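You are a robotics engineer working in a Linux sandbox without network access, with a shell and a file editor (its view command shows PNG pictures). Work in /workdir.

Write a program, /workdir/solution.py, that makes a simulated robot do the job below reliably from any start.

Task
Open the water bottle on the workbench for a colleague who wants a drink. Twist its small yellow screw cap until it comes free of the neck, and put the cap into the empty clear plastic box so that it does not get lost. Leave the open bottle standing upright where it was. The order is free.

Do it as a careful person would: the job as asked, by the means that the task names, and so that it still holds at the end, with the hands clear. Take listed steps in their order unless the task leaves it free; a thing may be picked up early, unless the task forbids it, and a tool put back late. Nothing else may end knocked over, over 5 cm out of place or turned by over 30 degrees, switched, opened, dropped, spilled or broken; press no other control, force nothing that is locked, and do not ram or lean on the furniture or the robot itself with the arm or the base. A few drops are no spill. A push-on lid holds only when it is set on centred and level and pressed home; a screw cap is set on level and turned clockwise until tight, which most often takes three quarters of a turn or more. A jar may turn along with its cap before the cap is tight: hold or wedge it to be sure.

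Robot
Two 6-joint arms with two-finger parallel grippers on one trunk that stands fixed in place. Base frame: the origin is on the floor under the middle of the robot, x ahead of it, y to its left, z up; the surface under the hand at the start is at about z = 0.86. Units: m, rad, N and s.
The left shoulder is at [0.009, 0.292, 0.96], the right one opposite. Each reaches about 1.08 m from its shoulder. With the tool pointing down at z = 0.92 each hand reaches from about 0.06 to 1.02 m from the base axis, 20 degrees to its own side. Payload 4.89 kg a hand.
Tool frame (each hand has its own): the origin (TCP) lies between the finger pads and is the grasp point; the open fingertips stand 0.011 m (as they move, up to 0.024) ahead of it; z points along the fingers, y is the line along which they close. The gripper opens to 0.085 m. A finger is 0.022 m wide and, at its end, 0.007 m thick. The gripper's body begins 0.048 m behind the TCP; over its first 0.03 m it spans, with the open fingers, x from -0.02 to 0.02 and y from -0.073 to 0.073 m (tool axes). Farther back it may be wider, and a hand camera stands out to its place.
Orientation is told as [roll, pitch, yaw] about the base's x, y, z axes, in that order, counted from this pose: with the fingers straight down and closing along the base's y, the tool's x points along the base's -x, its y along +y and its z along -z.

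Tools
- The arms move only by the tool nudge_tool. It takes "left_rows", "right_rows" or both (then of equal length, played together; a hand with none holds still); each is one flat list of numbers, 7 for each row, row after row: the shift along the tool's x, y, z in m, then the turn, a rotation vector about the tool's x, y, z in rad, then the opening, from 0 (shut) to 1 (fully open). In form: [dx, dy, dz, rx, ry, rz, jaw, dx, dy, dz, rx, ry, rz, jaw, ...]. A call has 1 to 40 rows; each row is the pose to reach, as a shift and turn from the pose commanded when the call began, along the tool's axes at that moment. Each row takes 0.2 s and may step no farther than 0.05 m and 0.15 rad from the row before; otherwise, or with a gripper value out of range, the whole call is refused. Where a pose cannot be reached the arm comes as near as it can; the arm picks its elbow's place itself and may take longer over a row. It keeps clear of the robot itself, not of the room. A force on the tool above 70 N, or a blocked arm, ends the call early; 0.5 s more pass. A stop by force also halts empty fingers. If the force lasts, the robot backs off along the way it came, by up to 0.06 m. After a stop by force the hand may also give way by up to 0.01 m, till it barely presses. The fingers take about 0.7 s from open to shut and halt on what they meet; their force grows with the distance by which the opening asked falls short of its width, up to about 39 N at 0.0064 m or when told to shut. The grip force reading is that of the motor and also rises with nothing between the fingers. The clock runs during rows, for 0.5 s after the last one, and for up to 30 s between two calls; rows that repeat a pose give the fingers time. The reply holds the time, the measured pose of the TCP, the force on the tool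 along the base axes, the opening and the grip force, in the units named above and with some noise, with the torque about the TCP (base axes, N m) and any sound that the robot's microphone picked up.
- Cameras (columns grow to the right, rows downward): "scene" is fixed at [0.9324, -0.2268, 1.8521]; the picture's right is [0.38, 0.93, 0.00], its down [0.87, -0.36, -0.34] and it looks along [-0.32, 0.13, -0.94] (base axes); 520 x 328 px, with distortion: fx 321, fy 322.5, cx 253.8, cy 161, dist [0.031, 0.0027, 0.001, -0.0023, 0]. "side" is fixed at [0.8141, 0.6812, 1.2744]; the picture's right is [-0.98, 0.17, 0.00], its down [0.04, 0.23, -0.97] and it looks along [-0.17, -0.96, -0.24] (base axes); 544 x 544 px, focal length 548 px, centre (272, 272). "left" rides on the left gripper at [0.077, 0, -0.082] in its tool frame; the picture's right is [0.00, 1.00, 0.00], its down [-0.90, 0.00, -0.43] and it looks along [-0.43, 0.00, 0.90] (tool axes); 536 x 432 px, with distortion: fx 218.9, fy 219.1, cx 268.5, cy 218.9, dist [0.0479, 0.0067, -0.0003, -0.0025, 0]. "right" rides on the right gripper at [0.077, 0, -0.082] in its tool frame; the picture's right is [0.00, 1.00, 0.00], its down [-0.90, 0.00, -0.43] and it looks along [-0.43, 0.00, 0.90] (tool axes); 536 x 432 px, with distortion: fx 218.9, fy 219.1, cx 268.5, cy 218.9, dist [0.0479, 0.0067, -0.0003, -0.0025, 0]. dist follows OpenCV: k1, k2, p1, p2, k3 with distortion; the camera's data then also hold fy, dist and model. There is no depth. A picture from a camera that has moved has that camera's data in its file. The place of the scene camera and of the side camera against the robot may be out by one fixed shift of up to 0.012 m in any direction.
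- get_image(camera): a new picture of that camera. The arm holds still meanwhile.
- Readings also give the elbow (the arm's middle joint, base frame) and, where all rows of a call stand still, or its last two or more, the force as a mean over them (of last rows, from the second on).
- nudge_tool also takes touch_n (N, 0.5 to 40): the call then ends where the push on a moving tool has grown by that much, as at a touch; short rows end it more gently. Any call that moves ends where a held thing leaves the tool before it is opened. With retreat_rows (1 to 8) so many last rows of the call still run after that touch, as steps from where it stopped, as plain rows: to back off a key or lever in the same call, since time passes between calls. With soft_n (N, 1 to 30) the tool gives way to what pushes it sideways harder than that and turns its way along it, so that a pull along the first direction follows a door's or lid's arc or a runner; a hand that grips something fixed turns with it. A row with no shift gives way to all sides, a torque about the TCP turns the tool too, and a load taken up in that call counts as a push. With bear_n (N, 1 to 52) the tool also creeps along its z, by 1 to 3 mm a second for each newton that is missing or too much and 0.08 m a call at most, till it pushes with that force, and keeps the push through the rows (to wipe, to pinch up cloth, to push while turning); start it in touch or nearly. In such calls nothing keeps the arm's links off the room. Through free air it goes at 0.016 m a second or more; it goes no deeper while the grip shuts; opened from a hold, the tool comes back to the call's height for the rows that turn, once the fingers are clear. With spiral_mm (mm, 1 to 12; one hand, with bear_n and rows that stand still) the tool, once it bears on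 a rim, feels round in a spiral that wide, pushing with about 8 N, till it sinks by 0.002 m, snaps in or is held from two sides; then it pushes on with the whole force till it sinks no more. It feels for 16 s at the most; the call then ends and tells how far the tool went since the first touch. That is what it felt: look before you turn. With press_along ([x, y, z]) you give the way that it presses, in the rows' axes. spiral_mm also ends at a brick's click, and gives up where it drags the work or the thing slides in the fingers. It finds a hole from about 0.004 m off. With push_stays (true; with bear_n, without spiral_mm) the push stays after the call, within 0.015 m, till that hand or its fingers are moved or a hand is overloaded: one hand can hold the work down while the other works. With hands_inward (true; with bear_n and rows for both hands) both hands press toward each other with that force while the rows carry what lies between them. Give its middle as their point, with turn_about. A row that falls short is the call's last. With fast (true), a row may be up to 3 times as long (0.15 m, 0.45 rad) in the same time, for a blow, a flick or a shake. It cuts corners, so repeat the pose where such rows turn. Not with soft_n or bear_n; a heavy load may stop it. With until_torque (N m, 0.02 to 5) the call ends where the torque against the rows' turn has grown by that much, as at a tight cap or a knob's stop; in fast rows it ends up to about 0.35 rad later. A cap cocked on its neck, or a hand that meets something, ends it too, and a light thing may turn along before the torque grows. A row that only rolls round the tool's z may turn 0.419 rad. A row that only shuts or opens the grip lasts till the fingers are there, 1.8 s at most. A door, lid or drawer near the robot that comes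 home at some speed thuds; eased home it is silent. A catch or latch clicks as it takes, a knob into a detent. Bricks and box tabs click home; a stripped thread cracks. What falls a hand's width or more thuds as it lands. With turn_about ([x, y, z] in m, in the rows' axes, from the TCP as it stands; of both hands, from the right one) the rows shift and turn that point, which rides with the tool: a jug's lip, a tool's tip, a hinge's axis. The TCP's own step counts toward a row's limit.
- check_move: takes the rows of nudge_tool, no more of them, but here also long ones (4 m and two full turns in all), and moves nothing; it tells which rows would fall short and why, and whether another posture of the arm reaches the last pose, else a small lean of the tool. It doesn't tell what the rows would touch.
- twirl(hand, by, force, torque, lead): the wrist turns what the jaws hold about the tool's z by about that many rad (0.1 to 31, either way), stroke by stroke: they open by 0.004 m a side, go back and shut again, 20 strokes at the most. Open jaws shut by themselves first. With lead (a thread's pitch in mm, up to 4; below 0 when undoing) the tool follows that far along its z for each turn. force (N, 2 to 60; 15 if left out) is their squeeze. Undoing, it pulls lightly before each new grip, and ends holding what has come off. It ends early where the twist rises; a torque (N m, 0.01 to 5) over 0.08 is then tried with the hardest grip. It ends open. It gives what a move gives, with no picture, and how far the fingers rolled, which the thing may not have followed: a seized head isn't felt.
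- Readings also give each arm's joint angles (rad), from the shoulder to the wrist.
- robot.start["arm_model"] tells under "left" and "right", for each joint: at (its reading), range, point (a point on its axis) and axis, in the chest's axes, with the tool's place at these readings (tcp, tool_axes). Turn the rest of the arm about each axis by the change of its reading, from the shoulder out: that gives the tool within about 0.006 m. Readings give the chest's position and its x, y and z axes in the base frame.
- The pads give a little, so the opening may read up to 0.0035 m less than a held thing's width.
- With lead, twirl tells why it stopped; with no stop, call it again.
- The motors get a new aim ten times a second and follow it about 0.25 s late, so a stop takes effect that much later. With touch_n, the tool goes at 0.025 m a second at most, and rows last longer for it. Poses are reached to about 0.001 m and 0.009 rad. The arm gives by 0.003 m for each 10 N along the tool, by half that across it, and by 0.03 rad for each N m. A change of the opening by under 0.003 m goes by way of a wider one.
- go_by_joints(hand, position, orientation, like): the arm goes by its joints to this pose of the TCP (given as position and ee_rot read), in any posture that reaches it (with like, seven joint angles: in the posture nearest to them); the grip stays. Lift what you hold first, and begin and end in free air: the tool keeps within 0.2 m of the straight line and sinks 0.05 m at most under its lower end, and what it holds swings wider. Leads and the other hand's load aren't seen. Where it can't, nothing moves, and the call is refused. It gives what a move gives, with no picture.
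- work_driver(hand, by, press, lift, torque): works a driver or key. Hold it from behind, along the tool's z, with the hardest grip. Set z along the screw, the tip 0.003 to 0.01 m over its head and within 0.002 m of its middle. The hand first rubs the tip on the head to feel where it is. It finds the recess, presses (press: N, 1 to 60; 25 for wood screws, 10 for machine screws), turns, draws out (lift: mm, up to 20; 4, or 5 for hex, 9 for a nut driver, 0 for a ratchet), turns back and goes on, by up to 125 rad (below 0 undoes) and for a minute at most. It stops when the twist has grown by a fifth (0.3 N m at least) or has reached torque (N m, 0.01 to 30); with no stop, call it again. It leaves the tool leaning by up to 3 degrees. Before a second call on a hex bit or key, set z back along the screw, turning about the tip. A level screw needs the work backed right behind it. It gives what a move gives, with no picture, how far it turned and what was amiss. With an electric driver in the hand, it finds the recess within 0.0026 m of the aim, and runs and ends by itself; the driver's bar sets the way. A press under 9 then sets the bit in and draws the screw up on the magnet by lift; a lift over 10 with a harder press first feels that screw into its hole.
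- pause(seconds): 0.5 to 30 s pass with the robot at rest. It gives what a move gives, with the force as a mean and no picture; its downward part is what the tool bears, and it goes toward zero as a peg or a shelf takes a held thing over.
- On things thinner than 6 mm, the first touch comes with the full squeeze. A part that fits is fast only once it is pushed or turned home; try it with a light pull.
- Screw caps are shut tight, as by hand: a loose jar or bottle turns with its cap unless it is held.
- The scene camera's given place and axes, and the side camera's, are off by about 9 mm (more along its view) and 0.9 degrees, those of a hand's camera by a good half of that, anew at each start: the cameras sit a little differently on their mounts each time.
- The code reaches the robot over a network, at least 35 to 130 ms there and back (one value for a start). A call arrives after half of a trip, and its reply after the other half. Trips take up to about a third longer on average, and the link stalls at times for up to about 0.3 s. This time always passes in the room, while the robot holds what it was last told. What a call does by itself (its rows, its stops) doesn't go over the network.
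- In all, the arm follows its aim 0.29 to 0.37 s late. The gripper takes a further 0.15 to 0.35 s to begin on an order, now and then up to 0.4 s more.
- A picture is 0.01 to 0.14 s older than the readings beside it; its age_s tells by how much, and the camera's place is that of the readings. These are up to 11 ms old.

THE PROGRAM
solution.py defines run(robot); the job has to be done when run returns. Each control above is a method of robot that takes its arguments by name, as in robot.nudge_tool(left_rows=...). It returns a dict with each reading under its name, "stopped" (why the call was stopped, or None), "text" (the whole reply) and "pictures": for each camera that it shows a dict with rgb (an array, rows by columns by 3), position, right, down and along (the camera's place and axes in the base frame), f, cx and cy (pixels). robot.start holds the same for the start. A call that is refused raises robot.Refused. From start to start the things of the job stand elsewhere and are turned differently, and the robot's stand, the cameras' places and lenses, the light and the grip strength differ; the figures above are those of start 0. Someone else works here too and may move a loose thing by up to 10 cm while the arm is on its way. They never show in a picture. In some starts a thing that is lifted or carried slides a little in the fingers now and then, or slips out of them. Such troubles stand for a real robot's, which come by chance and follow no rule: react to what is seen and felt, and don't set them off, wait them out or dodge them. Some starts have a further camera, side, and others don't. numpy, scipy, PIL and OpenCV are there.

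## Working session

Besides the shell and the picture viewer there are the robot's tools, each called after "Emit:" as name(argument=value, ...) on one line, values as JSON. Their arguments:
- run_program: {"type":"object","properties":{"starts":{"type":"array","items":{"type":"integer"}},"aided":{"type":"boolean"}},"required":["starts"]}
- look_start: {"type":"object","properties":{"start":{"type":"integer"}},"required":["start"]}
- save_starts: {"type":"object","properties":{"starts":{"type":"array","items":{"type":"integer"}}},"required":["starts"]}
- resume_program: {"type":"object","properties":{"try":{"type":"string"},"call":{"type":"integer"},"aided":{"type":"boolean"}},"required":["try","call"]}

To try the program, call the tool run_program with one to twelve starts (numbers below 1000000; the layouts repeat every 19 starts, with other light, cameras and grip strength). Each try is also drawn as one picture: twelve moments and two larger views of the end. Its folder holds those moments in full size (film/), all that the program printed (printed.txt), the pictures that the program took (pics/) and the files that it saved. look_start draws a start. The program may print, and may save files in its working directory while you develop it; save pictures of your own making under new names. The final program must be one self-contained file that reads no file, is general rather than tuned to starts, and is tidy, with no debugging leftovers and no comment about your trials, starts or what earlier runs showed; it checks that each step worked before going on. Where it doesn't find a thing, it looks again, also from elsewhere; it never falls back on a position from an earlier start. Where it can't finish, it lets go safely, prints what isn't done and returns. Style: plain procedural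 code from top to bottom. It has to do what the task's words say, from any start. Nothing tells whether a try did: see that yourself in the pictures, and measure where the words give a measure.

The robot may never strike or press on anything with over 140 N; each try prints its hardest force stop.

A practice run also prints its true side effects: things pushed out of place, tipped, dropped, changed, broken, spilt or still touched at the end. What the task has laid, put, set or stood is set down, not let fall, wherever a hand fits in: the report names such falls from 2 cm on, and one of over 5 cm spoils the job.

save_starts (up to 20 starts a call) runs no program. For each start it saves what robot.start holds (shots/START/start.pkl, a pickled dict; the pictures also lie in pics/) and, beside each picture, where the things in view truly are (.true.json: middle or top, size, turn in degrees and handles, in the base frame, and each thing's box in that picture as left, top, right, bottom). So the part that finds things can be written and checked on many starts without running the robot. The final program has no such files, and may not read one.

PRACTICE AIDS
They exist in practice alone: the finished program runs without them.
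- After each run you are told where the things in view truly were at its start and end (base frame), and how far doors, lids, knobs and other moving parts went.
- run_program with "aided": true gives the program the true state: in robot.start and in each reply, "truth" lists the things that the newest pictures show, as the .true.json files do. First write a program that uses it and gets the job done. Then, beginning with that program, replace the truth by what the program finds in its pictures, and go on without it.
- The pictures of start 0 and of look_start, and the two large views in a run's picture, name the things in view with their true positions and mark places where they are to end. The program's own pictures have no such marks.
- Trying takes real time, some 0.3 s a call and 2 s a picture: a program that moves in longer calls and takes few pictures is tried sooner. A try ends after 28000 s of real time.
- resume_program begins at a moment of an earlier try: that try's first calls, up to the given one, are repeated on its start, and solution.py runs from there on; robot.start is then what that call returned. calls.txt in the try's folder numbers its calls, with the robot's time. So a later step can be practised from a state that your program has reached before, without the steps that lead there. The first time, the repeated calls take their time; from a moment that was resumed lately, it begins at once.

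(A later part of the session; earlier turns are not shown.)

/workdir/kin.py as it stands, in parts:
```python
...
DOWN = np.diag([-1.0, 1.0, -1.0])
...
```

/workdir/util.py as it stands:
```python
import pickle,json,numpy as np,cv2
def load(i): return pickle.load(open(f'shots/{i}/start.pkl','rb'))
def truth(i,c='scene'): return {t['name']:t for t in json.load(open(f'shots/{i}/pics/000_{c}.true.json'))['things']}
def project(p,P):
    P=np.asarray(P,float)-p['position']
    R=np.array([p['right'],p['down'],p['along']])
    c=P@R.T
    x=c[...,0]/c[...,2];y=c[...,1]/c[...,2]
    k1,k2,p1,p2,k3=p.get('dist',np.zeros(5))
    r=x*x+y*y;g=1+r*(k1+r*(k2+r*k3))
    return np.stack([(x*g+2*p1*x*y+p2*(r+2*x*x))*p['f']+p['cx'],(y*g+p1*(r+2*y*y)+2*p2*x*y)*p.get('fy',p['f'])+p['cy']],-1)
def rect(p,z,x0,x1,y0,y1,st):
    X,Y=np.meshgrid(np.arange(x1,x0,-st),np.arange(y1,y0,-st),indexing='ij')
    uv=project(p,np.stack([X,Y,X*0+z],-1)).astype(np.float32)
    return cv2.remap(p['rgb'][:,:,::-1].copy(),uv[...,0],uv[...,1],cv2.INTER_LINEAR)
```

Emit:
run_program(starts=[6], aided=true)

```text
start 6: the program ran to its end; ended at 63 s after 31 calls; force stops 0; side effects: water is still touched; water/cap is still touched; picture: runs/003_start6/film.png
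truly, at the start (base frame, m): water bottle middle [0.516, -0.065, 0.966], turned 104.0 degrees; lid middle [0.516, -0.065, 1.07], turned 104.0 degrees; plastic box middle [0.728, -0.147, 0.893], turned 78.0 degrees
truly, at the end (base frame, m): water bottle middle [0.516, -0.065, 0.967], turned 104.0 degrees; lid middle [0.516, -0.065, 1.078], turned 64.0 degrees; plastic box middle [0.728, -0.147, 0.893], turned 78.0 degrees; notepad middle [0.75, 0.28, 0.864], turned -87.0 degrees
 was asked; the commanded pose now lies on the row's line, as far along as the tool got []
    right [[0.5162, -0.064, 1.1002], [0.003, -0.002, 0.665], [-0.5, 0.7, 0.5], [-0.02, 0.0, 0.01], 0.0, 32.5]
    ["stopped in row 8 (right hand): the force on the tool changed by as much as was asked; the commanded pose now lies on the row's line, as far along as the tool got"]
pic side   [('water bottle', [0.516, -0.065, 0.967], 104.0, 0), ('lid', [0.516, -0.066, 1.07], 104.0, 0), ('notepad', [0.75, 0.28, 0.864], -87.0, 0)]
== up 33.6 None []
    right [[0.5152, -0.0647, 1.1109], [-0.002, 0.002, 0.658], [-0.2, -0.5, -1.1], [-0.01, 0.02, -0.03], 0.0, 33.7]
    []
== open 35.3 None []
    right [[0.5171, -0.0653, 1.11], [-0.002, 0.002, 0.658], [0.3, 0.0, 0.1], [0.02, -0.03, -0.03], 0.0461, 0.0]
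    []
== down 37.2 None []
    right [[0.5163, -0.0652, 1.0879], [-0.002, 0.002, 0.667], [0.1, 0.3, -1.5], [0.03, 0.02, -0.01], 0.0461, 0.0]
    []
pic side   [('water bottle', [0.516, -0.066, 0.967], 104.0, 0), ('lid', [0.517, -0.066, 1.07], 104.0, 0), ('notepad', [0.75, 0.28, 0.864], -87.0, 0)]
pic right   [('water bottle', [0.516, -0.065, 0.967], 104.0, 0), ('lid', [0.517, -0.066, 1.07], 104.0, 0), ('notepad', [0.75, 0.28, 0.864], -87.0, 0)]
== grip 38.7 None []
    left [[0.5127, -0.0621, 0.9707], [0.005, -1.138, -0.792], [-1.0, 1.1, 0.0], [-0.01, -0.06, 0.02], 0.0601, 40.2]
    right [[0.5163, -0.0654, 1.088], [0.003, -0.005, 0.667], [0.9, -0.6, 0.2], [-0.02, 0.01, -0.01], 0.0318, 43.3]
    []
pic side   [('water bottle', [0.516, -0.065, 0.967], 104.0, 0), ('lid', [0.516, -0.065, 1.07], 104.0, 0), ('notepad', [0.75, 0.28, 0.864], -87.0, 0)]
pic right   [('water bottle', [0.516, -0.065, 0.967], 104.0, 0), ('lid', [0.516, -0.065, 1.07], 104.0, 0), ('notepad', [0.75, 0.28, 0.864], -87.0, 0)]
== twirl 62.3 it has come off its thread and is still held []
    left [[0.5129, -0.0622, 0.9708], [0.006, -1.137, -0.794], [-0.7, 0.5, -0.2], [-0.04, -0.05, 0.0], 0.0601, 40.1]
    right [[0.5158, -0.0653, 1.0962], [0.002, -0.007, 3.11], [0.0, 0.9, -0.1], [0.01, -0.03, 0.01], 0.0318, 42.2]
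    ['fingers rolled: -5.585', 'strokes: 3', 'stopped: it has come off its thread and is still held']
pic side   [('water bottle', [0.516, -0.065, 0.967], 104.0, 0), ('lid', [0.516, -0.065, 1.078], 64.0, 0), ('notepad', [0.75, 0.28, 0.864], -87.0, 0)]
pic right   [('water bottle', [0.516, -0.065, 0.967], 104.0, 0), ('lid', [0.516, -0.065, 1.078], 64.0, 0), ('notepad', [0.75, 0.28, 0.864], -87.0, 0)]
```

```bash
cd /workdir; head -48 runs/003_start6/printed.txt | cut -c1-220 | grep -v '^    \[\]'; ls runs/003_start6 runs/003_start6/pics | tr '\n' ' '; cat > mont.py <<'E'
import sys,cv2,numpy as np
cols=int(sys.argv[1]);w=int(sys.argv[2]);ims=[]
for f in sys.argv[3:]:
    im=cv2.imread(f);s=w/im.shape[1];im=cv2.resize(im,None,fx=s,fy=s,interpolation=cv2.INTER_AREA if s<1 else cv2.INTER_CUBIC)
    cv2.putText(im,f.split('/')[1][-12:]+' '+f.split('/')[-1][:-4],(3,14),0,0.45,(0,255,0),1);ims.append(im)
h=max(i.shape[0] for i in ims)
ims=[cv2.copyMakeBorder(i,0,h-i.shape[0],0,w-i.shape[1],0) for i in ims]
while len(ims)%cols: ims.append(ims[0]*0)
cv2.imwrite('m1.png',np.vstack([np.hstack(ims[i:i+cols]) for i in range(0,len(ims),cols)]))
E
python3 mont.py 4 450 $(ls runs/003_start6/pics/*.png | grep -v 000_)
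```

```text
== away 2.3 None []
    left [[0.3993, 0.2988, 1.2482], [-0.002, -0.002, -0.002], [-0.3, 0.3, 0.5], [-0.03, 0.04, -0.01], 0.0848, 0.0]
== hover 4.8 None []
    right [[0.5155, -0.0634, 1.1353], [0.002, 0.007, 0.66], [-0.4, 0.2, -0.6], [-0.02, 0.02, 0.05], 0.0851, 0.1]
pic right   [('water bottle', [0.516, -0.065, 0.966], 104.0, 0), ('lid', [0.516, -0.065, 1.07], 104.0, 0)]
== hover 8.5 None []
    right [[0.5164, -0.0665, 1.1361], [-0.003, -0.002, 2.236], [0.3, 0.5, 0.1], [0.01, 0.01, 0.01], 0.0851, 0.1]
pic right   [('water bottle', [0.516, -0.065, 0.966], 104.0, 0), ('lid', [0.516, -0.065, 1.07], 104.0, 0)]
== hover 14.5 None []
    right [[0.5161, -0.0652, 1.1363], [0.002, -0.004, -0.909], [-0.5, -0.2, -0.8], [-0.03, -0.02, 0.02], 0.0851, 0.2]
pic right   [('water bottle', [0.516, -0.065, 0.966], 104.0, 0), ('lid', [0.516, -0.065, 1.07], 104.0, 0)]
== hover 18.1 None []
    right [[0.5159, -0.0653, 1.1356], [-0.002, 0.0, 0.66], [-0.1, 0.1, -0.9], [0.0, 0.0, 0.0], 0.0851, 0.2]
== pre 22.6 None []
    left [[0.4529, -0.0004, 1.0147], [-0.005, -1.133, -0.775], [0.0, 0.6, 0.0], [0.0, 0.0, 0.0], 0.0848, 0.0]
pic left ['stopped', 'text', 'taken', 'truth', 'pictures'] taken [('water bottle', [0.516, -0.065, 0.966], 104.0, 0), ('lid', [0.516, -0.065, 1.07], 104.0, 0), ('notepad', [0.75, 0.28, 0.864], -87.0, 0)]
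== in 25.1 None []
    left [[0.5129, -0.0625, 0.9703], [0.005, -1.134, -0.792], [0.6, -0.6, 0.2], [-0.01, 0.0, 0.02], 0.0848, 0.1]
pic left ['stopped', 'text', 'taken', 'truth', 'pictures'] taken [('water bottle', [0.516, -0.065, 0.966], 104.0, 0), ('lid', [0.516, -0.065, 1.07], 104.0, 0), ('notepad', [0.75, 0.28, 0.864], -87.0, 0)]
pic side   [('water bottle', [0.516, -0.065, 0.966], 104.0, 0), ('lid', [0.516, -0.065, 1.07], 104.0, 0), ('notepad', [0.75, 0.28, 0.864], -87.0, 0)]
== close1 26.6 None []
    left [[0.5128, -0.0625, 0.9703], [0.005, -1.134, -0.792], [-1.4, -0.5, 0.3], [0.0, -0.03, 0.0], 0.0694, 0.1]
== close2 27.9 None []
    left [[0.5128, -0.0623, 0.9708], [0.005, -1.138, -0.792], [0.4, 0.4, 0.4], [-0.04, -0.05, 0.02], 0.0601, 40.2]
pic right   [('water bottle', [0.516, -0.065, 0.967], 104.0, 0), ('lid', [0.517, -0.066, 1.07], 104.0, 0), ('notepad', [0.75, 0.28, 0.864], -87.0, 0)]
== shut 29.9 None []
    right [[0.5162, -0.0654, 1.111], [0.003, -0.002, 0.665], [0.6, 0.1, 0.3], [0.0, -0.03, 0.0], 0.0, 34.3]
pic right   [('water bottle', [0.516, -0.066, 0.967], 104.0, 0), ('lid', [0.517, -0.066, 1.07], 104.0, 0), ('notepad', [0.75, 0.28, 0.864], -87.0, 0)]
== touch 32.3 stopped in row 8 (right hand): the force on the tool changed by as much as was asked; the commanded pose now lies on the row's line, as far along as the tool got []
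    right [[0.5162, -0.064, 1.1002], [0.003, -0.002, 0.665], [-0.5, 0.7, 0.5], [-0.02, 0.0, 0.01], 0.0, 32.5]
    ["stopped in row 8 (right hand): the force on the tool changed by as much as was asked; the commanded pose now lies on the row's line, as far along as the tool got"]
pic side   [('water bottle', [0.516, -0.065, 0.967], 104.0, 0), ('lid', [0.516, -0.066, 1.07], 104.0, 0), ('notepad', [0.75, 0.28, 0.864], -87.0, 0)]
== up 33.6 None []
    right [[0.5152, -0.0647, 1.1109], [-0.002, 0.002, 0.658], [-0.2, -0.5, -1.1], [-0.01, 0.02, -0.03], 0.0, 33.7]
== open 35.3 None []
    right [[0.5171, -0.0653, 1.11], [-0.002, 0.002, 0.658], [0.3, 0.0, 0.1], [0.02, -0.03, -0.03], 0.0461, 0.0]
runs/003_start6: calls.txt film film.png pics printed.txt solution.py  runs/003_start6/pics: 000_left.json 000_left.png 000_right.json 000_right.png 000_scene.json 000_scene.png 000_side.json 000_side.png 003_right.json 003_right.png 006_right.json 006_right.png 009_right.json 009_right.png 013_left.json 013_left.png 015_left.json 015_left.png 016_side.json 016_side.png 020_right.json 020_right.png 022_right.json 022_right.png 024_side.json 024_side.png 029_side.json 029_side.png 030_right.json 030_right.png 033_side.json 033_side.png 034_right.json 034_right.png 037_side.json 037_side.png 038_right.json 038_right.png 
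```

View /workdir/m1.png

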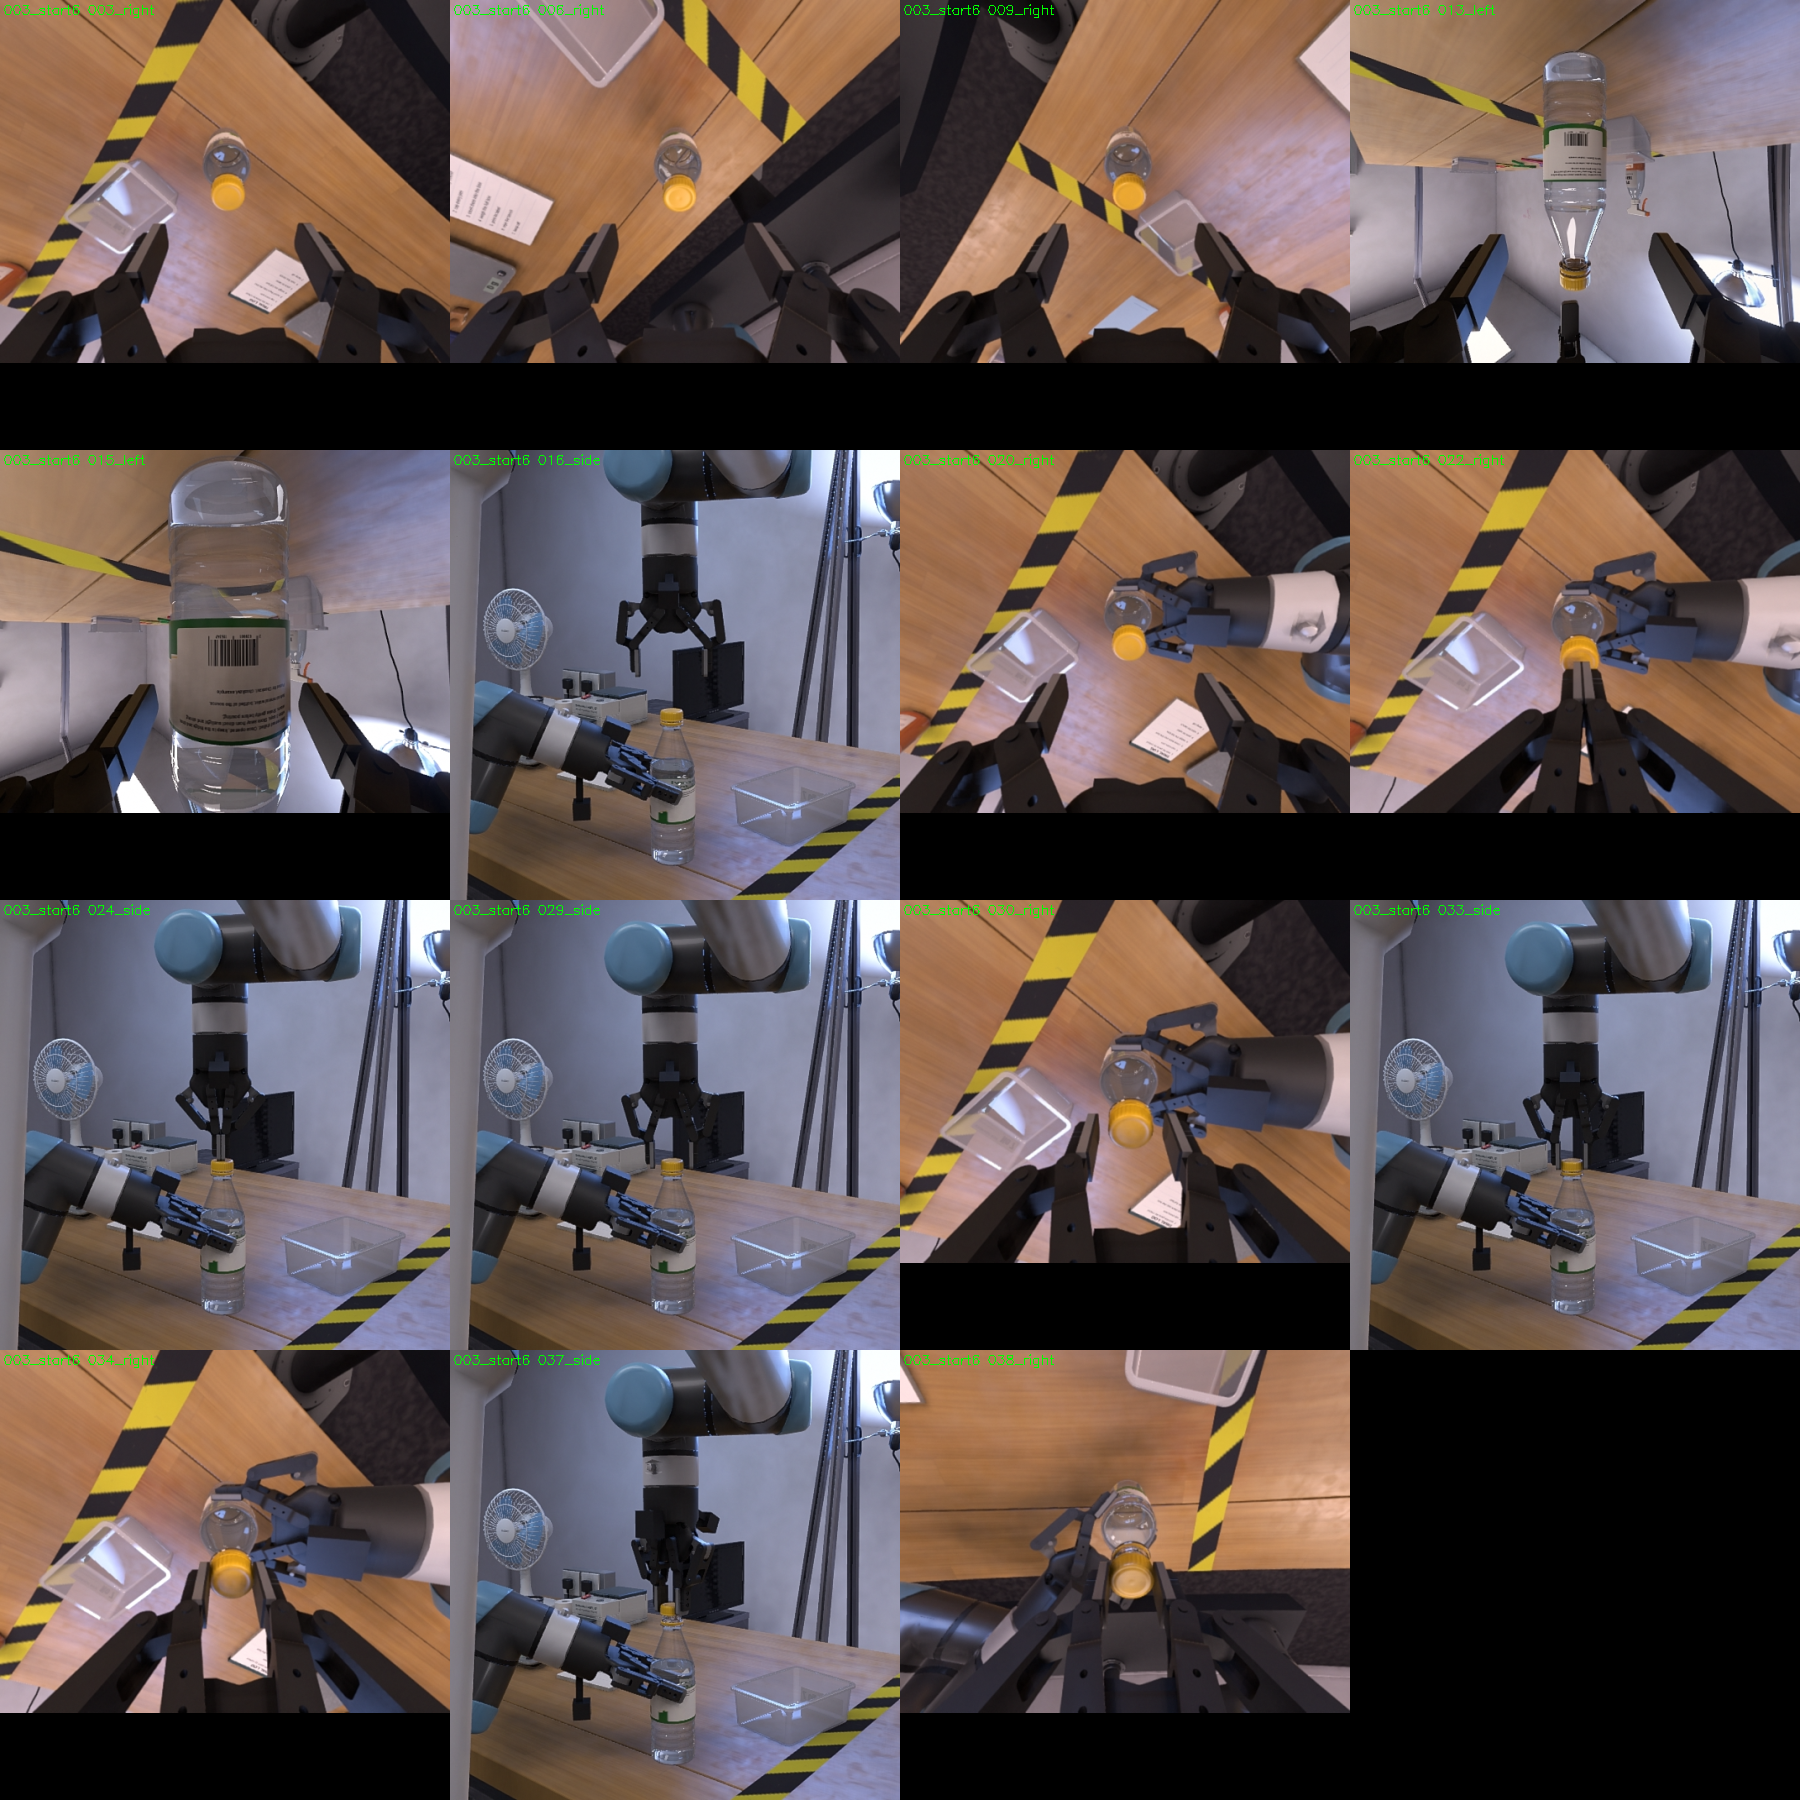

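Emit:
save_starts(starts=[19,20,21,22,23,24,25,26,27,28,29,30,31,32,33,34,35,36,37,38])

```text
shots/19: start.pkl, pics/000_scene.true.json, pics/000_right.true.json, pics/000_left.true.json, pics/000_side.true.json
shots/20: start.pkl, pics/000_scene.true.json, pics/000_right.true.json, pics/000_left.true.json, pics/000_side.true.json
shots/21: start.pkl, pics/000_scene.true.json, pics/000_right.true.json, pics/000_left.true.json, pics/000_side.true.json
shots/22: start.pkl, pics/000_scene.true.json, pics/000_right.true.json, pics/000_left.true.json, pics/000_side.true.json
shots/23: start.pkl, pics/000_scene.true.json, pics/000_right.true.json, pics/000_left.true.json, pics/000_side.true.json
shots/24: start.pkl, pics/000_scene.true.json, pics/000_right.true.json, pics/000_left.true.json, pics/000_side.true.json
shots/25: start.pkl, pics/000_scene.true.json, pics/000_right.true.json, pics/000_left.true.json, pics/000_side.true.json
shots/26: start.pkl, pics/000_scene.true.json, pics/000_right.true.json, pics/000_left.true.json, pics/000_side.true.json
shots/27: start.pkl, pics/000_scene.true.json, pics/000_right.true.json, pics/000_left.true.json, pics/000_side.true.json
shots/28: start.pkl, pics/000_scene.true.json, pics/000_right.true.json, pics/000_left.true.json, pics/000_side.true.json
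shots/29: start.pkl, pics/000_scene.true.json, pics/000_right.true.json, pics/000_left.true.json, pics/000_side.true.json
shots/30: start.pkl, pics/000_scene.true.json, pics/000_right.true.json, pics/000_left.true.json, pics/000_side.true.json
shots/31: start.pkl, pics/000_scene.true.json, pics/000_right.true.json, pics/000_left.true.json, pics/000_side.true.json
shots/32: start.pkl, pics/000_scene.true.json, pics/000_right.true.json, pics/000_left.true.json, pics/000_side.true.json
shots/33: start.pkl, pics/000_scene.true.json, pics/000_right.true.json, pics/000_left.true.json, pics/000_side.true.json
shots/34: start.pkl, pics/000_scene.true.json, pics/000_right.true.json, pics/000_left.true.json, pics/000_side.true.json
shots/35: start.pkl, pics/000_scene.true.json, pics/000_right.true.json, pics/000_left.true.json, pics/000_side.true.json
shots/36: start.pkl, pics/000_scene.true.json, pics/000_right.true.json, pics/000_left.true.json, pics/000_side.true.json
shots/37: start.pkl, pics/000_scene.true.json, pics/000_right.true.json, pics/000_left.true.json, pics/000_side.true.json
shots/38: start.pkl, pics/000_scene.true.json, pics/000_right.true.json, pics/000_left.true.json, pics/000_side.true.json
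```

Emit:
save_starts(starts=[39,40,41,42,43,44,45,46,47,48,49,50,51,52,53,54,55,56,57,58])

```text
shots/39: start.pkl, pics/000_scene.true.json, pics/000_right.true.json, pics/000_left.true.json, pics/000_side.true.json
shots/40: start.pkl, pics/000_scene.true.json, pics/000_right.true.json, pics/000_left.true.json, pics/000_side.true.json
shots/41: start.pkl, pics/000_scene.true.json, pics/000_right.true.json, pics/000_left.true.json, pics/000_side.true.json
shots/42: start.pkl, pics/000_scene.true.json, pics/000_right.true.json, pics/000_left.true.json, pics/000_side.true.json
shots/43: start.pkl, pics/000_scene.true.json, pics/000_right.true.json, pics/000_left.true.json, pics/000_side.true.json
shots/44: start.pkl, pics/000_scene.true.json, pics/000_right.true.json, pics/000_left.true.json, pics/000_side.true.json
shots/45: start.pkl, pics/000_scene.true.json, pics/000_right.true.json, pics/000_left.true.json, pics/000_side.true.json
shots/46: start.pkl, pics/000_scene.true.json, pics/000_right.true.json, pics/000_left.true.json, pics/000_side.true.json
shots/47: start.pkl, pics/000_scene.true.json, pics/000_right.true.json, pics/000_left.true.json, pics/000_side.true.json
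shots/48: start.pkl, pics/000_scene.true.json, pics/000_right.true.json, pics/000_left.true.json, pics/000_side.true.json
shots/49: start.pkl, pics/000_scene.true.json, pics/000_right.true.json, pics/000_left.true.json, pics/000_side.true.json
shots/50: start.pkl, pics/000_scene.true.json, pics/000_right.true.json, pics/000_left.true.json, pics/000_side.true.json
shots/51: start.pkl, pics/000_scene.true.json, pics/000_right.true.json, pics/000_left.true.json, pics/000_side.true.json
shots/52: start.pkl, pics/000_scene.true.json, pics/000_right.true.json, pics/000_left.true.json, pics/000_side.true.json
shots/53: start.pkl, pics/000_scene.true.json, pics/000_right.true.json, pics/000_left.true.json, pics/000_side.true.json
shots/54: start.pkl, pics/000_scene.true.json, pics/000_right.true.json, pics/000_left.true.json, pics/000_side.true.json
shots/55: start.pkl, pics/000_scene.true.json, pics/000_right.true.json, pics/000_left.true.json, pics/000_side.true.json
shots/56: start.pkl, pics/000_scene.true.json, pics/000_right.true.json, pics/000_left.true.json, pics/000_side.true.json
shots/57: start.pkl, pics/000_scene.true.json, pics/000_right.true.json, pics/000_left.true.json, pics/000_side.true.json
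shots/58: start.pkl, pics/000_scene.true.json, pics/000_right.true.json, pics/000_left.true.json, pics/000_side.true.json
```

```bash
cd /workdir
python3 -c "
from util import *
np.set_printoptions(precision=3,suppress=True,linewidth=200)
ims=[]
for i in range(19,59):
    s=load(i);t=truth(i);p=s['pictures']['scene']
    if i in (19,20,21,38,39): print(i,t['lid']['centre'],t['plastic box']['centre'],p['position'],p['f'],s['pictures']['side']['position'],s['left_position'])
    c=t['plastic box']['centre']
    im=rect(p,0.926,c[0]-0.15,c[0]+0.1501,c[1]-0.15,c[1]+0.1501,0.0015)[:200,:200]
    c=t['lid']['centre']
    im[:60,:60]=rect(p,1.072,c[0]-0.045,c[0]+0.046,c[1]-0.045,c[1]+0.046,0.0015)[:60,:60]
    cv2.putText(im,str(i),(160,20),0,0.6,(0,0,255),2);ims.append(im)
cv2.imwrite('m1.png',np.vstack([np.hstack(ims[i:i+8]) for i in range(0,40,8)]))
"
```

```text
19 [0.841, -0.179, 1.07] [0.913, -0.017, 0.893] [ 0.646 -0.197  1.923] 441.8 [1.694 0.464 1.402] [0.3785, 0.0853, 1.2834]
20 [0.687, -0.011, 1.07] [0.922, 0.058, 0.893] [ 0.651 -0.224  1.929] 441.8 [1.081 0.614 1.409] [0.3679, 0.1233, 1.2851]
21 [0.545, -0.199, 1.07] [0.534, 0.053, 0.893] [0.607 0.089 1.78 ] 441.8 [0.174 0.577 1.269] [0.3837, 0.0591, 1.2226]
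38 [0.841, -0.179, 1.07] [0.913, -0.017, 0.893] [ 0.814 -0.09   1.922] 312.3 [ 1.469 -0.106  1.379] [0.3723, 0.1092, 1.2433]
39 [0.687, -0.011, 1.07] [0.922, 0.058, 0.893] [ 0.779 -0.178  1.901] 441.8 [ 1.353 -0.372  1.423] [0.3658, 0.1289, 1.2538]
```

View /workdir/m1.png

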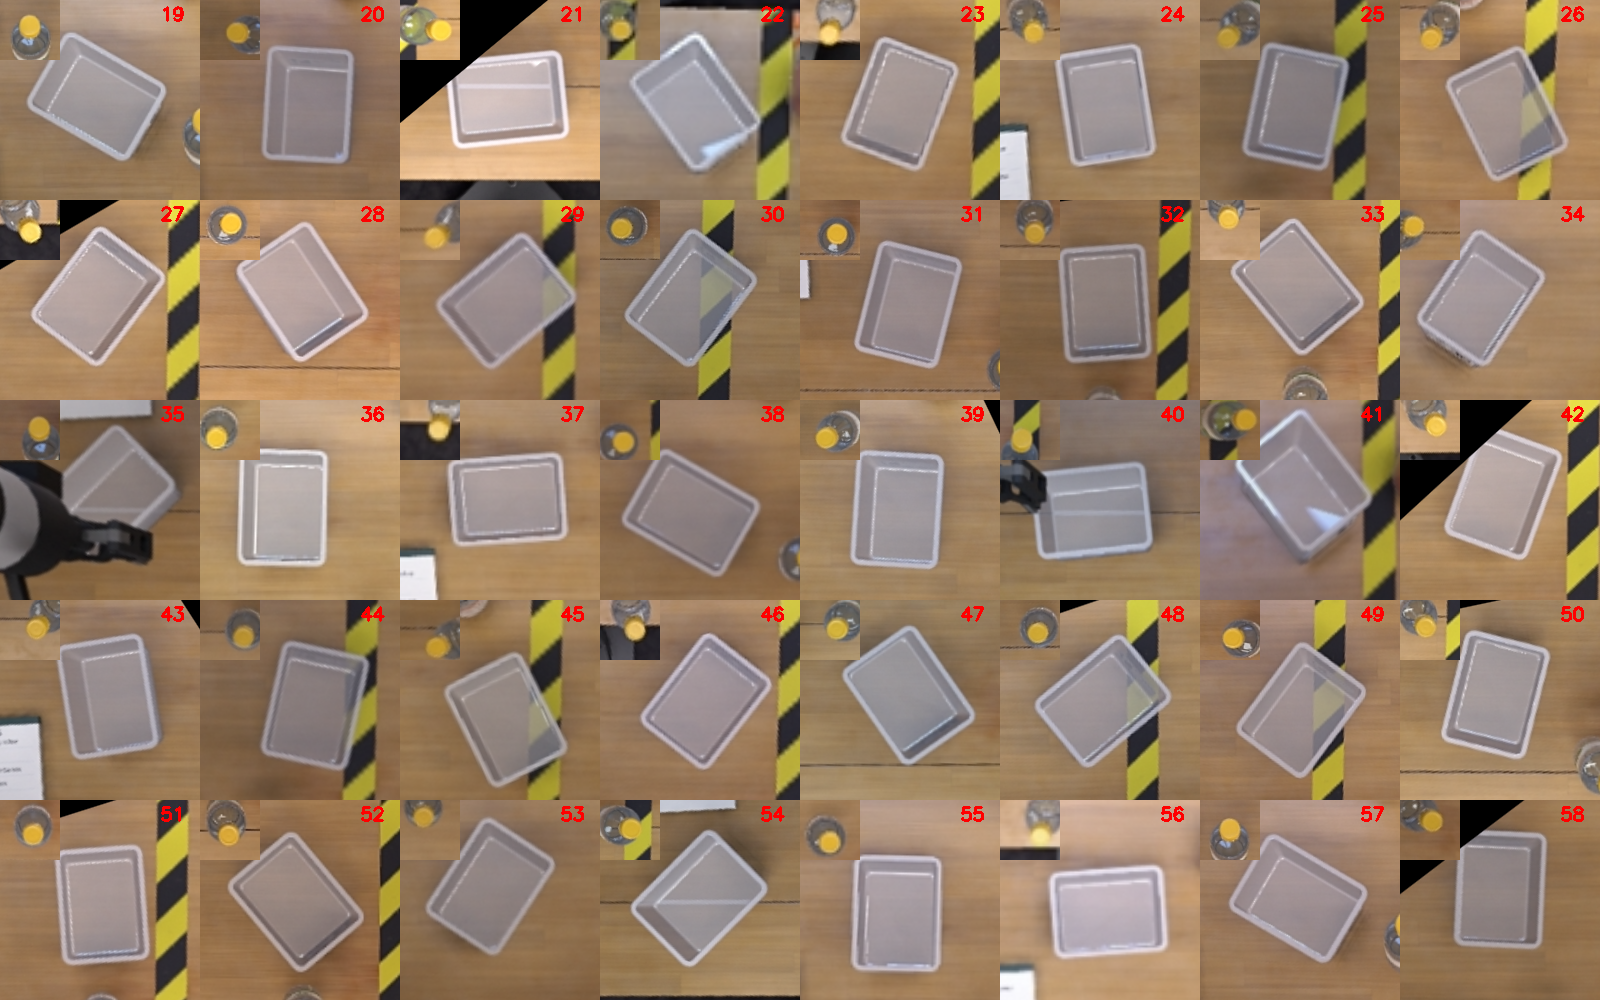

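```bash
cd /workdir; python3 -c "
from util import *
np.set_printoptions(precision=2,suppress=True,linewidth=200)
rows=[]
tiles=[]
for i in range(0,59):
    s=load(i)
    for c in ['scene','left','right','side']:
        t=truth(i,c)
        if 'lid' not in t: continue
        b=t['lid']['box'];p=s['pictures'][c];im=p['rgb'].astype(float)
        cx,cy=(b[0]+b[2])//2,(b[1]+b[3])//2
        if not (3<cx<im.shape[1]-3 and 3<cy<im.shape[0]-3): continue
        col=np.median(im[cy-2:cy+3,cx-2:cx+3].reshape(-1,3),0)
        hsv=cv2.cvtColor((im/255).astype(np.float32),cv2.COLOR_RGB2HSV)
        wood=np.median(im[(hsv[...,0]>10)&(hsv[...,0]<45)&(hsv[...,1]>0.25)&(hsv[...,2]>0.3)],0)
        m=(hsv[...,0]>48)&(hsv[...,0]<70)&(hsv[...,1]>0.55)&(hsv[...,2]>0.4)
        tape=np.median(im[m],0) if m.sum()>100 else np.ones(3)
        H=lambda v:cv2.cvtColor((v/255).astype(np.float32)[None,None],cv2.COLOR_RGB2HSV)[0,0]
        rows.append([i,['scene','left','right','side'].index(c),*H(col),*H(wood),*H(tape)])
rows=np.array(rows)
for c in range(4):
    r=rows[(rows[:,1]==c)&(rows[:,4]>0.3)]
    print(c,len(r));print(np.percentile(r[:,2:],[0,5,50,95,100],axis=0))
    print('cap-wood',np.percentile(r[:,2:5]-r[:,5:8],[0,5,50,95,100],axis=0).T)
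    r=r[r[:,8]>0];print('tape-cap',np.percentile(r[:,8]-r[:,2],[0,5,50,95,100]))
print(rows[(rows[:,3]<0.6)|(rows[:,2]>50)])
"
```

```text
Traceback (most recent call last):
  File "<string>", line 11, in <module>
    b=t['lid']['box'];p=s['pictures'][c];im=p['rgb'].astype(float)
      ~~~~~~~~^^^^^^^
KeyError: 'box'
```

```bash
cd /workdir; cat > col.py <<'E'
from util import *
np.set_printoptions(precision=2,suppress=True,linewidth=200)
rows=[]
for i in range(0,59):
    s=load(i)
    for c in ['scene','left','right','side']:
        t=truth(i,c)
        if 'lid' not in t or 'box' not in t['lid']: continue
        b=t['lid']['box'];p=s['pictures'][c];im=p['rgb'].astype(float)
        cx,cy=(b[0]+b[2])//2,(b[1]+b[3])//2
        if not (3<cx<im.shape[1]-3 and 3<cy<im.shape[0]-3): continue
        col=np.median(im[cy-2:cy+3,cx-2:cx+3].reshape(-1,3),0)
        hsv=cv2.cvtColor((im/255).astype(np.float32),cv2.COLOR_RGB2HSV)
        wood=np.median(im[(hsv[...,0]>10)&(hsv[...,0]<45)&(hsv[...,1]>0.25)&(hsv[...,2]>0.3)],0)
        m=(hsv[...,0]>48)&(hsv[...,0]<70)&(hsv[...,1]>0.55)&(hsv[...,2]>0.4)
        tape=np.median(im[m],0) if m.sum()>100 else np.ones(3)
        H=lambda v:cv2.cvtColor((v/255).astype(np.float32)[None,None],cv2.COLOR_RGB2HSV)[0,0]
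        rows.append([i,['scene','left','right','side'].index(c),*H(col),*H(wood),*H(tape)])
rows=np.array(rows)
for c in range(4):
    r=rows[(rows[:,1]==c)&(rows[:,4]>0.3)]
    print(c,len(r));print(np.percentile(r[:,2:],[0,5,50,95,100],axis=0))
    print('cap-wood',np.percentile(r[:,2:5]-r[:,5:8],[0,5,50,95,100],axis=0).T)
    r=r[r[:,8]>0];print('tape-cap',np.percentile(r[:,8]-r[:,2],[0,5,50,95,100]))
print(rows[(rows[:,3]<0.6)|(rows[:,2]>50)])
E
python3 col.py
```

```text
0 59
[[38.45  0.39  0.72 25.26  0.33  0.52 48.94  0.62  0.62]
 [41.02  0.54  0.74 29.47  0.4   0.54 52.51  0.65  0.65]
 [43.6   0.74  0.85 31.38  0.44  0.6  54.59  0.68  0.74]
 [48.83  0.79  1.   34.36  0.48  0.73 58.14  0.71  0.88]
 [51.61  0.81  1.   40.41  0.51  0.82 66.24  0.74  0.93]]
cap-wood [[ 9.12 10.47 12.39 15.81 18.56]
 [-0.01  0.11  0.3   0.36  0.41]
 [ 0.18  0.18  0.23  0.33  0.35]]
tape-cap [ 4.35  6.35 11.08 13.23 14.63]
1 45
[[15.    0.04  0.36 26.76  0.39  0.46 49.24  0.66  0.57]
 [37.49  0.31  0.67 28.29  0.41  0.49 51.2   0.67  0.61]
 [42.99  0.72  0.83 30.91  0.45  0.6  54.77  0.69  0.74]
 [46.91  0.78  1.   34.46  0.5   0.74 58.87  0.73  0.91]
 [48.85  0.78  1.   36.18  0.51  0.78 60.    0.74  0.93]]
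cap-wood [[-17.11   3.99  12.48  14.73  17.81]
 [ -0.43  -0.12   0.27   0.31   0.33]
 [ -0.23   0.03   0.24   0.3    0.31]]
tape-cap [ 5.38  8.28 11.2  18.41 39.74]
2 51
[[ 25.06   0.04   0.66  25.16   0.38   0.51  48.3    0.65   0.62]
 [ 32.09   0.13   0.72  28.47   0.4    0.55  50.56   0.66   0.64]
 [ 42.6    0.62   0.89  31.46   0.45   0.64  55.26   0.69   0.76]
 [ 53.26   0.79   1.    34.25   0.51   0.75  58.78   0.73   0.88]
 [307.5    0.8    1.    35.24   0.53   0.88  61.36   0.75   1.  ]]
cap-wood [[ -3.47   0.23  11.51  22.55 276.53]
 [ -0.4   -0.31   0.18   0.35   0.39]
 [  0.12   0.14   0.24   0.3    0.36]]
tape-cap [-251.64    3.47   11.97   22.61   29.6 ]
3 59
[[34.29  0.5   0.41 26.9   0.32  0.44  0.    0.    0.  ]
 [38.15  0.59  0.44 28.05  0.34  0.5  52.39  0.65  0.6 ]
 [41.72  0.75  0.64 30.97  0.43  0.59 55.07  0.69  0.68]
 [44.15  0.83  0.88 33.86  0.49  0.74 59.42  0.72  0.88]
 [48.68  0.83  1.   41.63  0.51  0.89 66.    0.73  1.  ]]
cap-wood [[ 5.14  7.18 10.85 13.18 14.01]
 [ 0.05  0.17  0.33  0.41  0.48]
 [-0.15 -0.15  0.07  0.19  0.27]]
tape-cap [10.29 10.93 13.58 17.71 21.97]
[[  0.     2.    30.     0.14   0.82  33.23   0.46   0.56  55.93   0.7    0.66]
 [  1.     2.    38.4    0.11   0.91  31.34   0.44   0.6   55.28   0.68   0.73]
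 [  2.     2.    38.26   0.57   0.96  30.     0.47   0.71  53.33   0.69   0.82]
 [  4.     2.    40.42   0.45   0.82  31.87   0.44   0.58  57.46   0.67   0.69]
 [  6.     0.    38.45   0.6    0.93  27.57   0.48   0.6   51.3    0.7    0.73]
 [  7.     0.    51.61   0.74   0.75  40.41   0.33   0.58  66.24   0.63   0.78]
 [  7.     1.    34.29   0.34   0.81  31.67   0.46   0.61  54.09   0.7    0.74]
 [  8.     0.    43.06   0.57   0.85  31.53   0.42   0.55  56.25   0.66   0.67]
 [ 10.     1.    37.89   0.18   0.84  34.55   0.44   0.59  56.53   0.68   0.69]
 [ 10.     2.    40.83   0.34   0.83  33.75   0.42   0.6   57.79   0.67   0.71]
 [ 13.     2.    41.28   0.57   0.75  30.     0.45   0.55  55.26   0.68   0.66]
 [ 14.     3.    34.29   0.55   0.55  29.14   0.5    0.55  51.5    0.73   0.61]
 [ 15.     0.    43.81   0.59   0.84  33.33   0.42   0.58  57.48   0.65   0.71]
 [ 15.     2.    36.77   0.26   0.93  33.53   0.41   0.65  58.11   0.65   0.76]
 [ 16.     2.    41.54   0.55   0.93  30.86   0.41   0.67  56.03   0.67   0.79]
 [ 19.     3.    40.25   0.59   0.53  30.97   0.41   0.6   57.05   0.66   0.73]
 [ 20.     1.    39.47   0.44   0.68  30.     0.43   0.49  56.07   0.68   0.62]
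 [ 20.     2.    43.12   0.52   0.72  32.07   0.41   0.55  58.94   0.67   0.66]
 [ 21.     2.    59.13   0.27   1.    31.8    0.44   0.88  58.58   0.66   1.  ]
 [ 23.     0.    41.9    0.49   1.    31.62   0.45   0.65  54.18   0.67   0.78]
 [ 24.     2.    31.76   0.07   0.94  35.24   0.38   0.65  61.36   0.65   0.8 ]
 [ 25.     2.    42.95   0.39   0.88  34.65   0.42   0.66  59.08   0.66   0.78]
 [ 27.     0.    47.6    0.59   1.    31.85   0.44   0.73  54.     0.68   0.87]
 [ 28.     3.    41.9    0.59   0.77  27.89   0.36   0.77  52.5    0.69   0.78]
 [ 33.     3.    43.03   0.5    0.77  33.6    0.43   0.68  56.98   0.68   0.8 ]
 [ 34.     2.    41.5    0.57   0.92  31.46   0.46   0.71  54.17   0.68   0.84]
 [ 35.     2.    38.38   0.52   0.84  30.42   0.46   0.6   53.86   0.7    0.71]
 [ 37.     0.    42.93   0.51   0.95  32.37   0.45   0.67  54.39   0.67   0.82]
 [ 37.     1.    42.41   0.56   0.94  31.54   0.44   0.69  54.77   0.69   0.85]
 [ 38.     2.    33.85   0.34   0.9   29.58   0.47   0.59  53.02   0.72   0.7 ]
 [ 39.     1.    39.8    0.51   0.78  30.91   0.45   0.58  54.76   0.68   0.72]
 [ 41.     2.    42.74   0.57   1.    29.25   0.49   0.64  52.45   0.72   0.78]
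 [ 44.     1.    15.     0.04   0.36  32.11   0.47   0.59  54.74   0.71   0.75]
 [ 45.     1.    44.52   0.55   0.88  36.18   0.43   0.62  58.64   0.68   0.76]
 [ 46.     0.    41.1    0.55   0.91  29.54   0.41   0.62  54.29   0.65   0.76]
 [ 47.     1.    39.07   0.57   0.88  28.29   0.46   0.6   53.66   0.69   0.7 ]
 [ 48.     1.    37.39   0.3    0.89  30.86   0.42   0.65  54.89   0.68   0.82]
 [ 50.     2.    36.46   0.35   0.89  33.85   0.46   0.66  54.93   0.7    0.8 ]
 [ 51.     2.    25.06   0.32   0.96  27.22   0.53   0.71  48.96   0.75   0.85]
 [ 52.     2.    32.42   0.51   0.96  27.69   0.52   0.68  48.77   0.74   0.82]
 [ 53.     2.    41.85   0.56   0.84  32.57   0.46   0.6   56.25   0.69   0.73]
 [ 55.     2.   307.5    0.04   0.82  30.97   0.44   0.55  55.86   0.69   0.65]
 [ 56.     0.    49.37   0.39   0.98  30.81   0.4    0.73  55.29   0.62   0.88]
 [ 56.     3.    39.8    0.59   0.67  31.3    0.39   0.69  57.35   0.66   0.81]
 [ 57.     2.    58.38   0.15   1.    29.61   0.43   0.7   54.89   0.67   0.83]
 [ 58.     1.    43.69   0.56   0.73  33.     0.44   0.53  57.37   0.68   0.66]]
```

```bash
cd /workdir; python3 -c "
from util import *
from kin import *
def pic(f):
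    p=json.load(open(f+'.json'));p={k:(np.array(v) if isinstance(v,list) else v) for k,v in p.items()};p['rgb']=cv2.imread(f+'.png')[:,:,::-1];return p
def view(p,tcp,R,ax):
    A,Z=np.meshgrid(np.arange(-0.13,0.13,0.0004),np.arange(-0.18,0.06,0.0004))
    P=tcp+A[...,None]*R[:,ax]+Z[...,None]*R[:,2]
    uv=project(p,P).astype(np.float32)
    im=cv2.remap(p['rgb'][:,:,::-1].copy(),uv[...,0],uv[...,1],cv2.INTER_CUBIC)
    im=(255*(im/255.)**0.5).astype(np.uint8)
    for a in np.arange(-0.12,0.121,0.02):
        for z in np.arange(-0.16,0.05,0.02): cv2.circle(im,(int((a+0.13)/0.0004),int((z+0.18)/0.0004)),2,(0,0,255) if abs(a)>1e-6 and abs(z)>1e-6 else (0,255,0),-1)
    return im
p=pic('runs/003_start6/pics/033_side')
R=Rotation.from_euler('xyz',[0.003,-0.005,0.667]).as_matrix()@DOWN
a=view(p,np.array([0.5163,-0.0654,1.088]),R,1)
R=Rotation.from_euler('xyz',[0.005,-1.138,-0.792]).as_matrix()@DOWN
b=view(p,np.array([0.5127,-0.0621,0.9707]),R,0)
cv2.imwrite('m1.png',np.hstack([a,b]))
"
```

```text
(no output)
```

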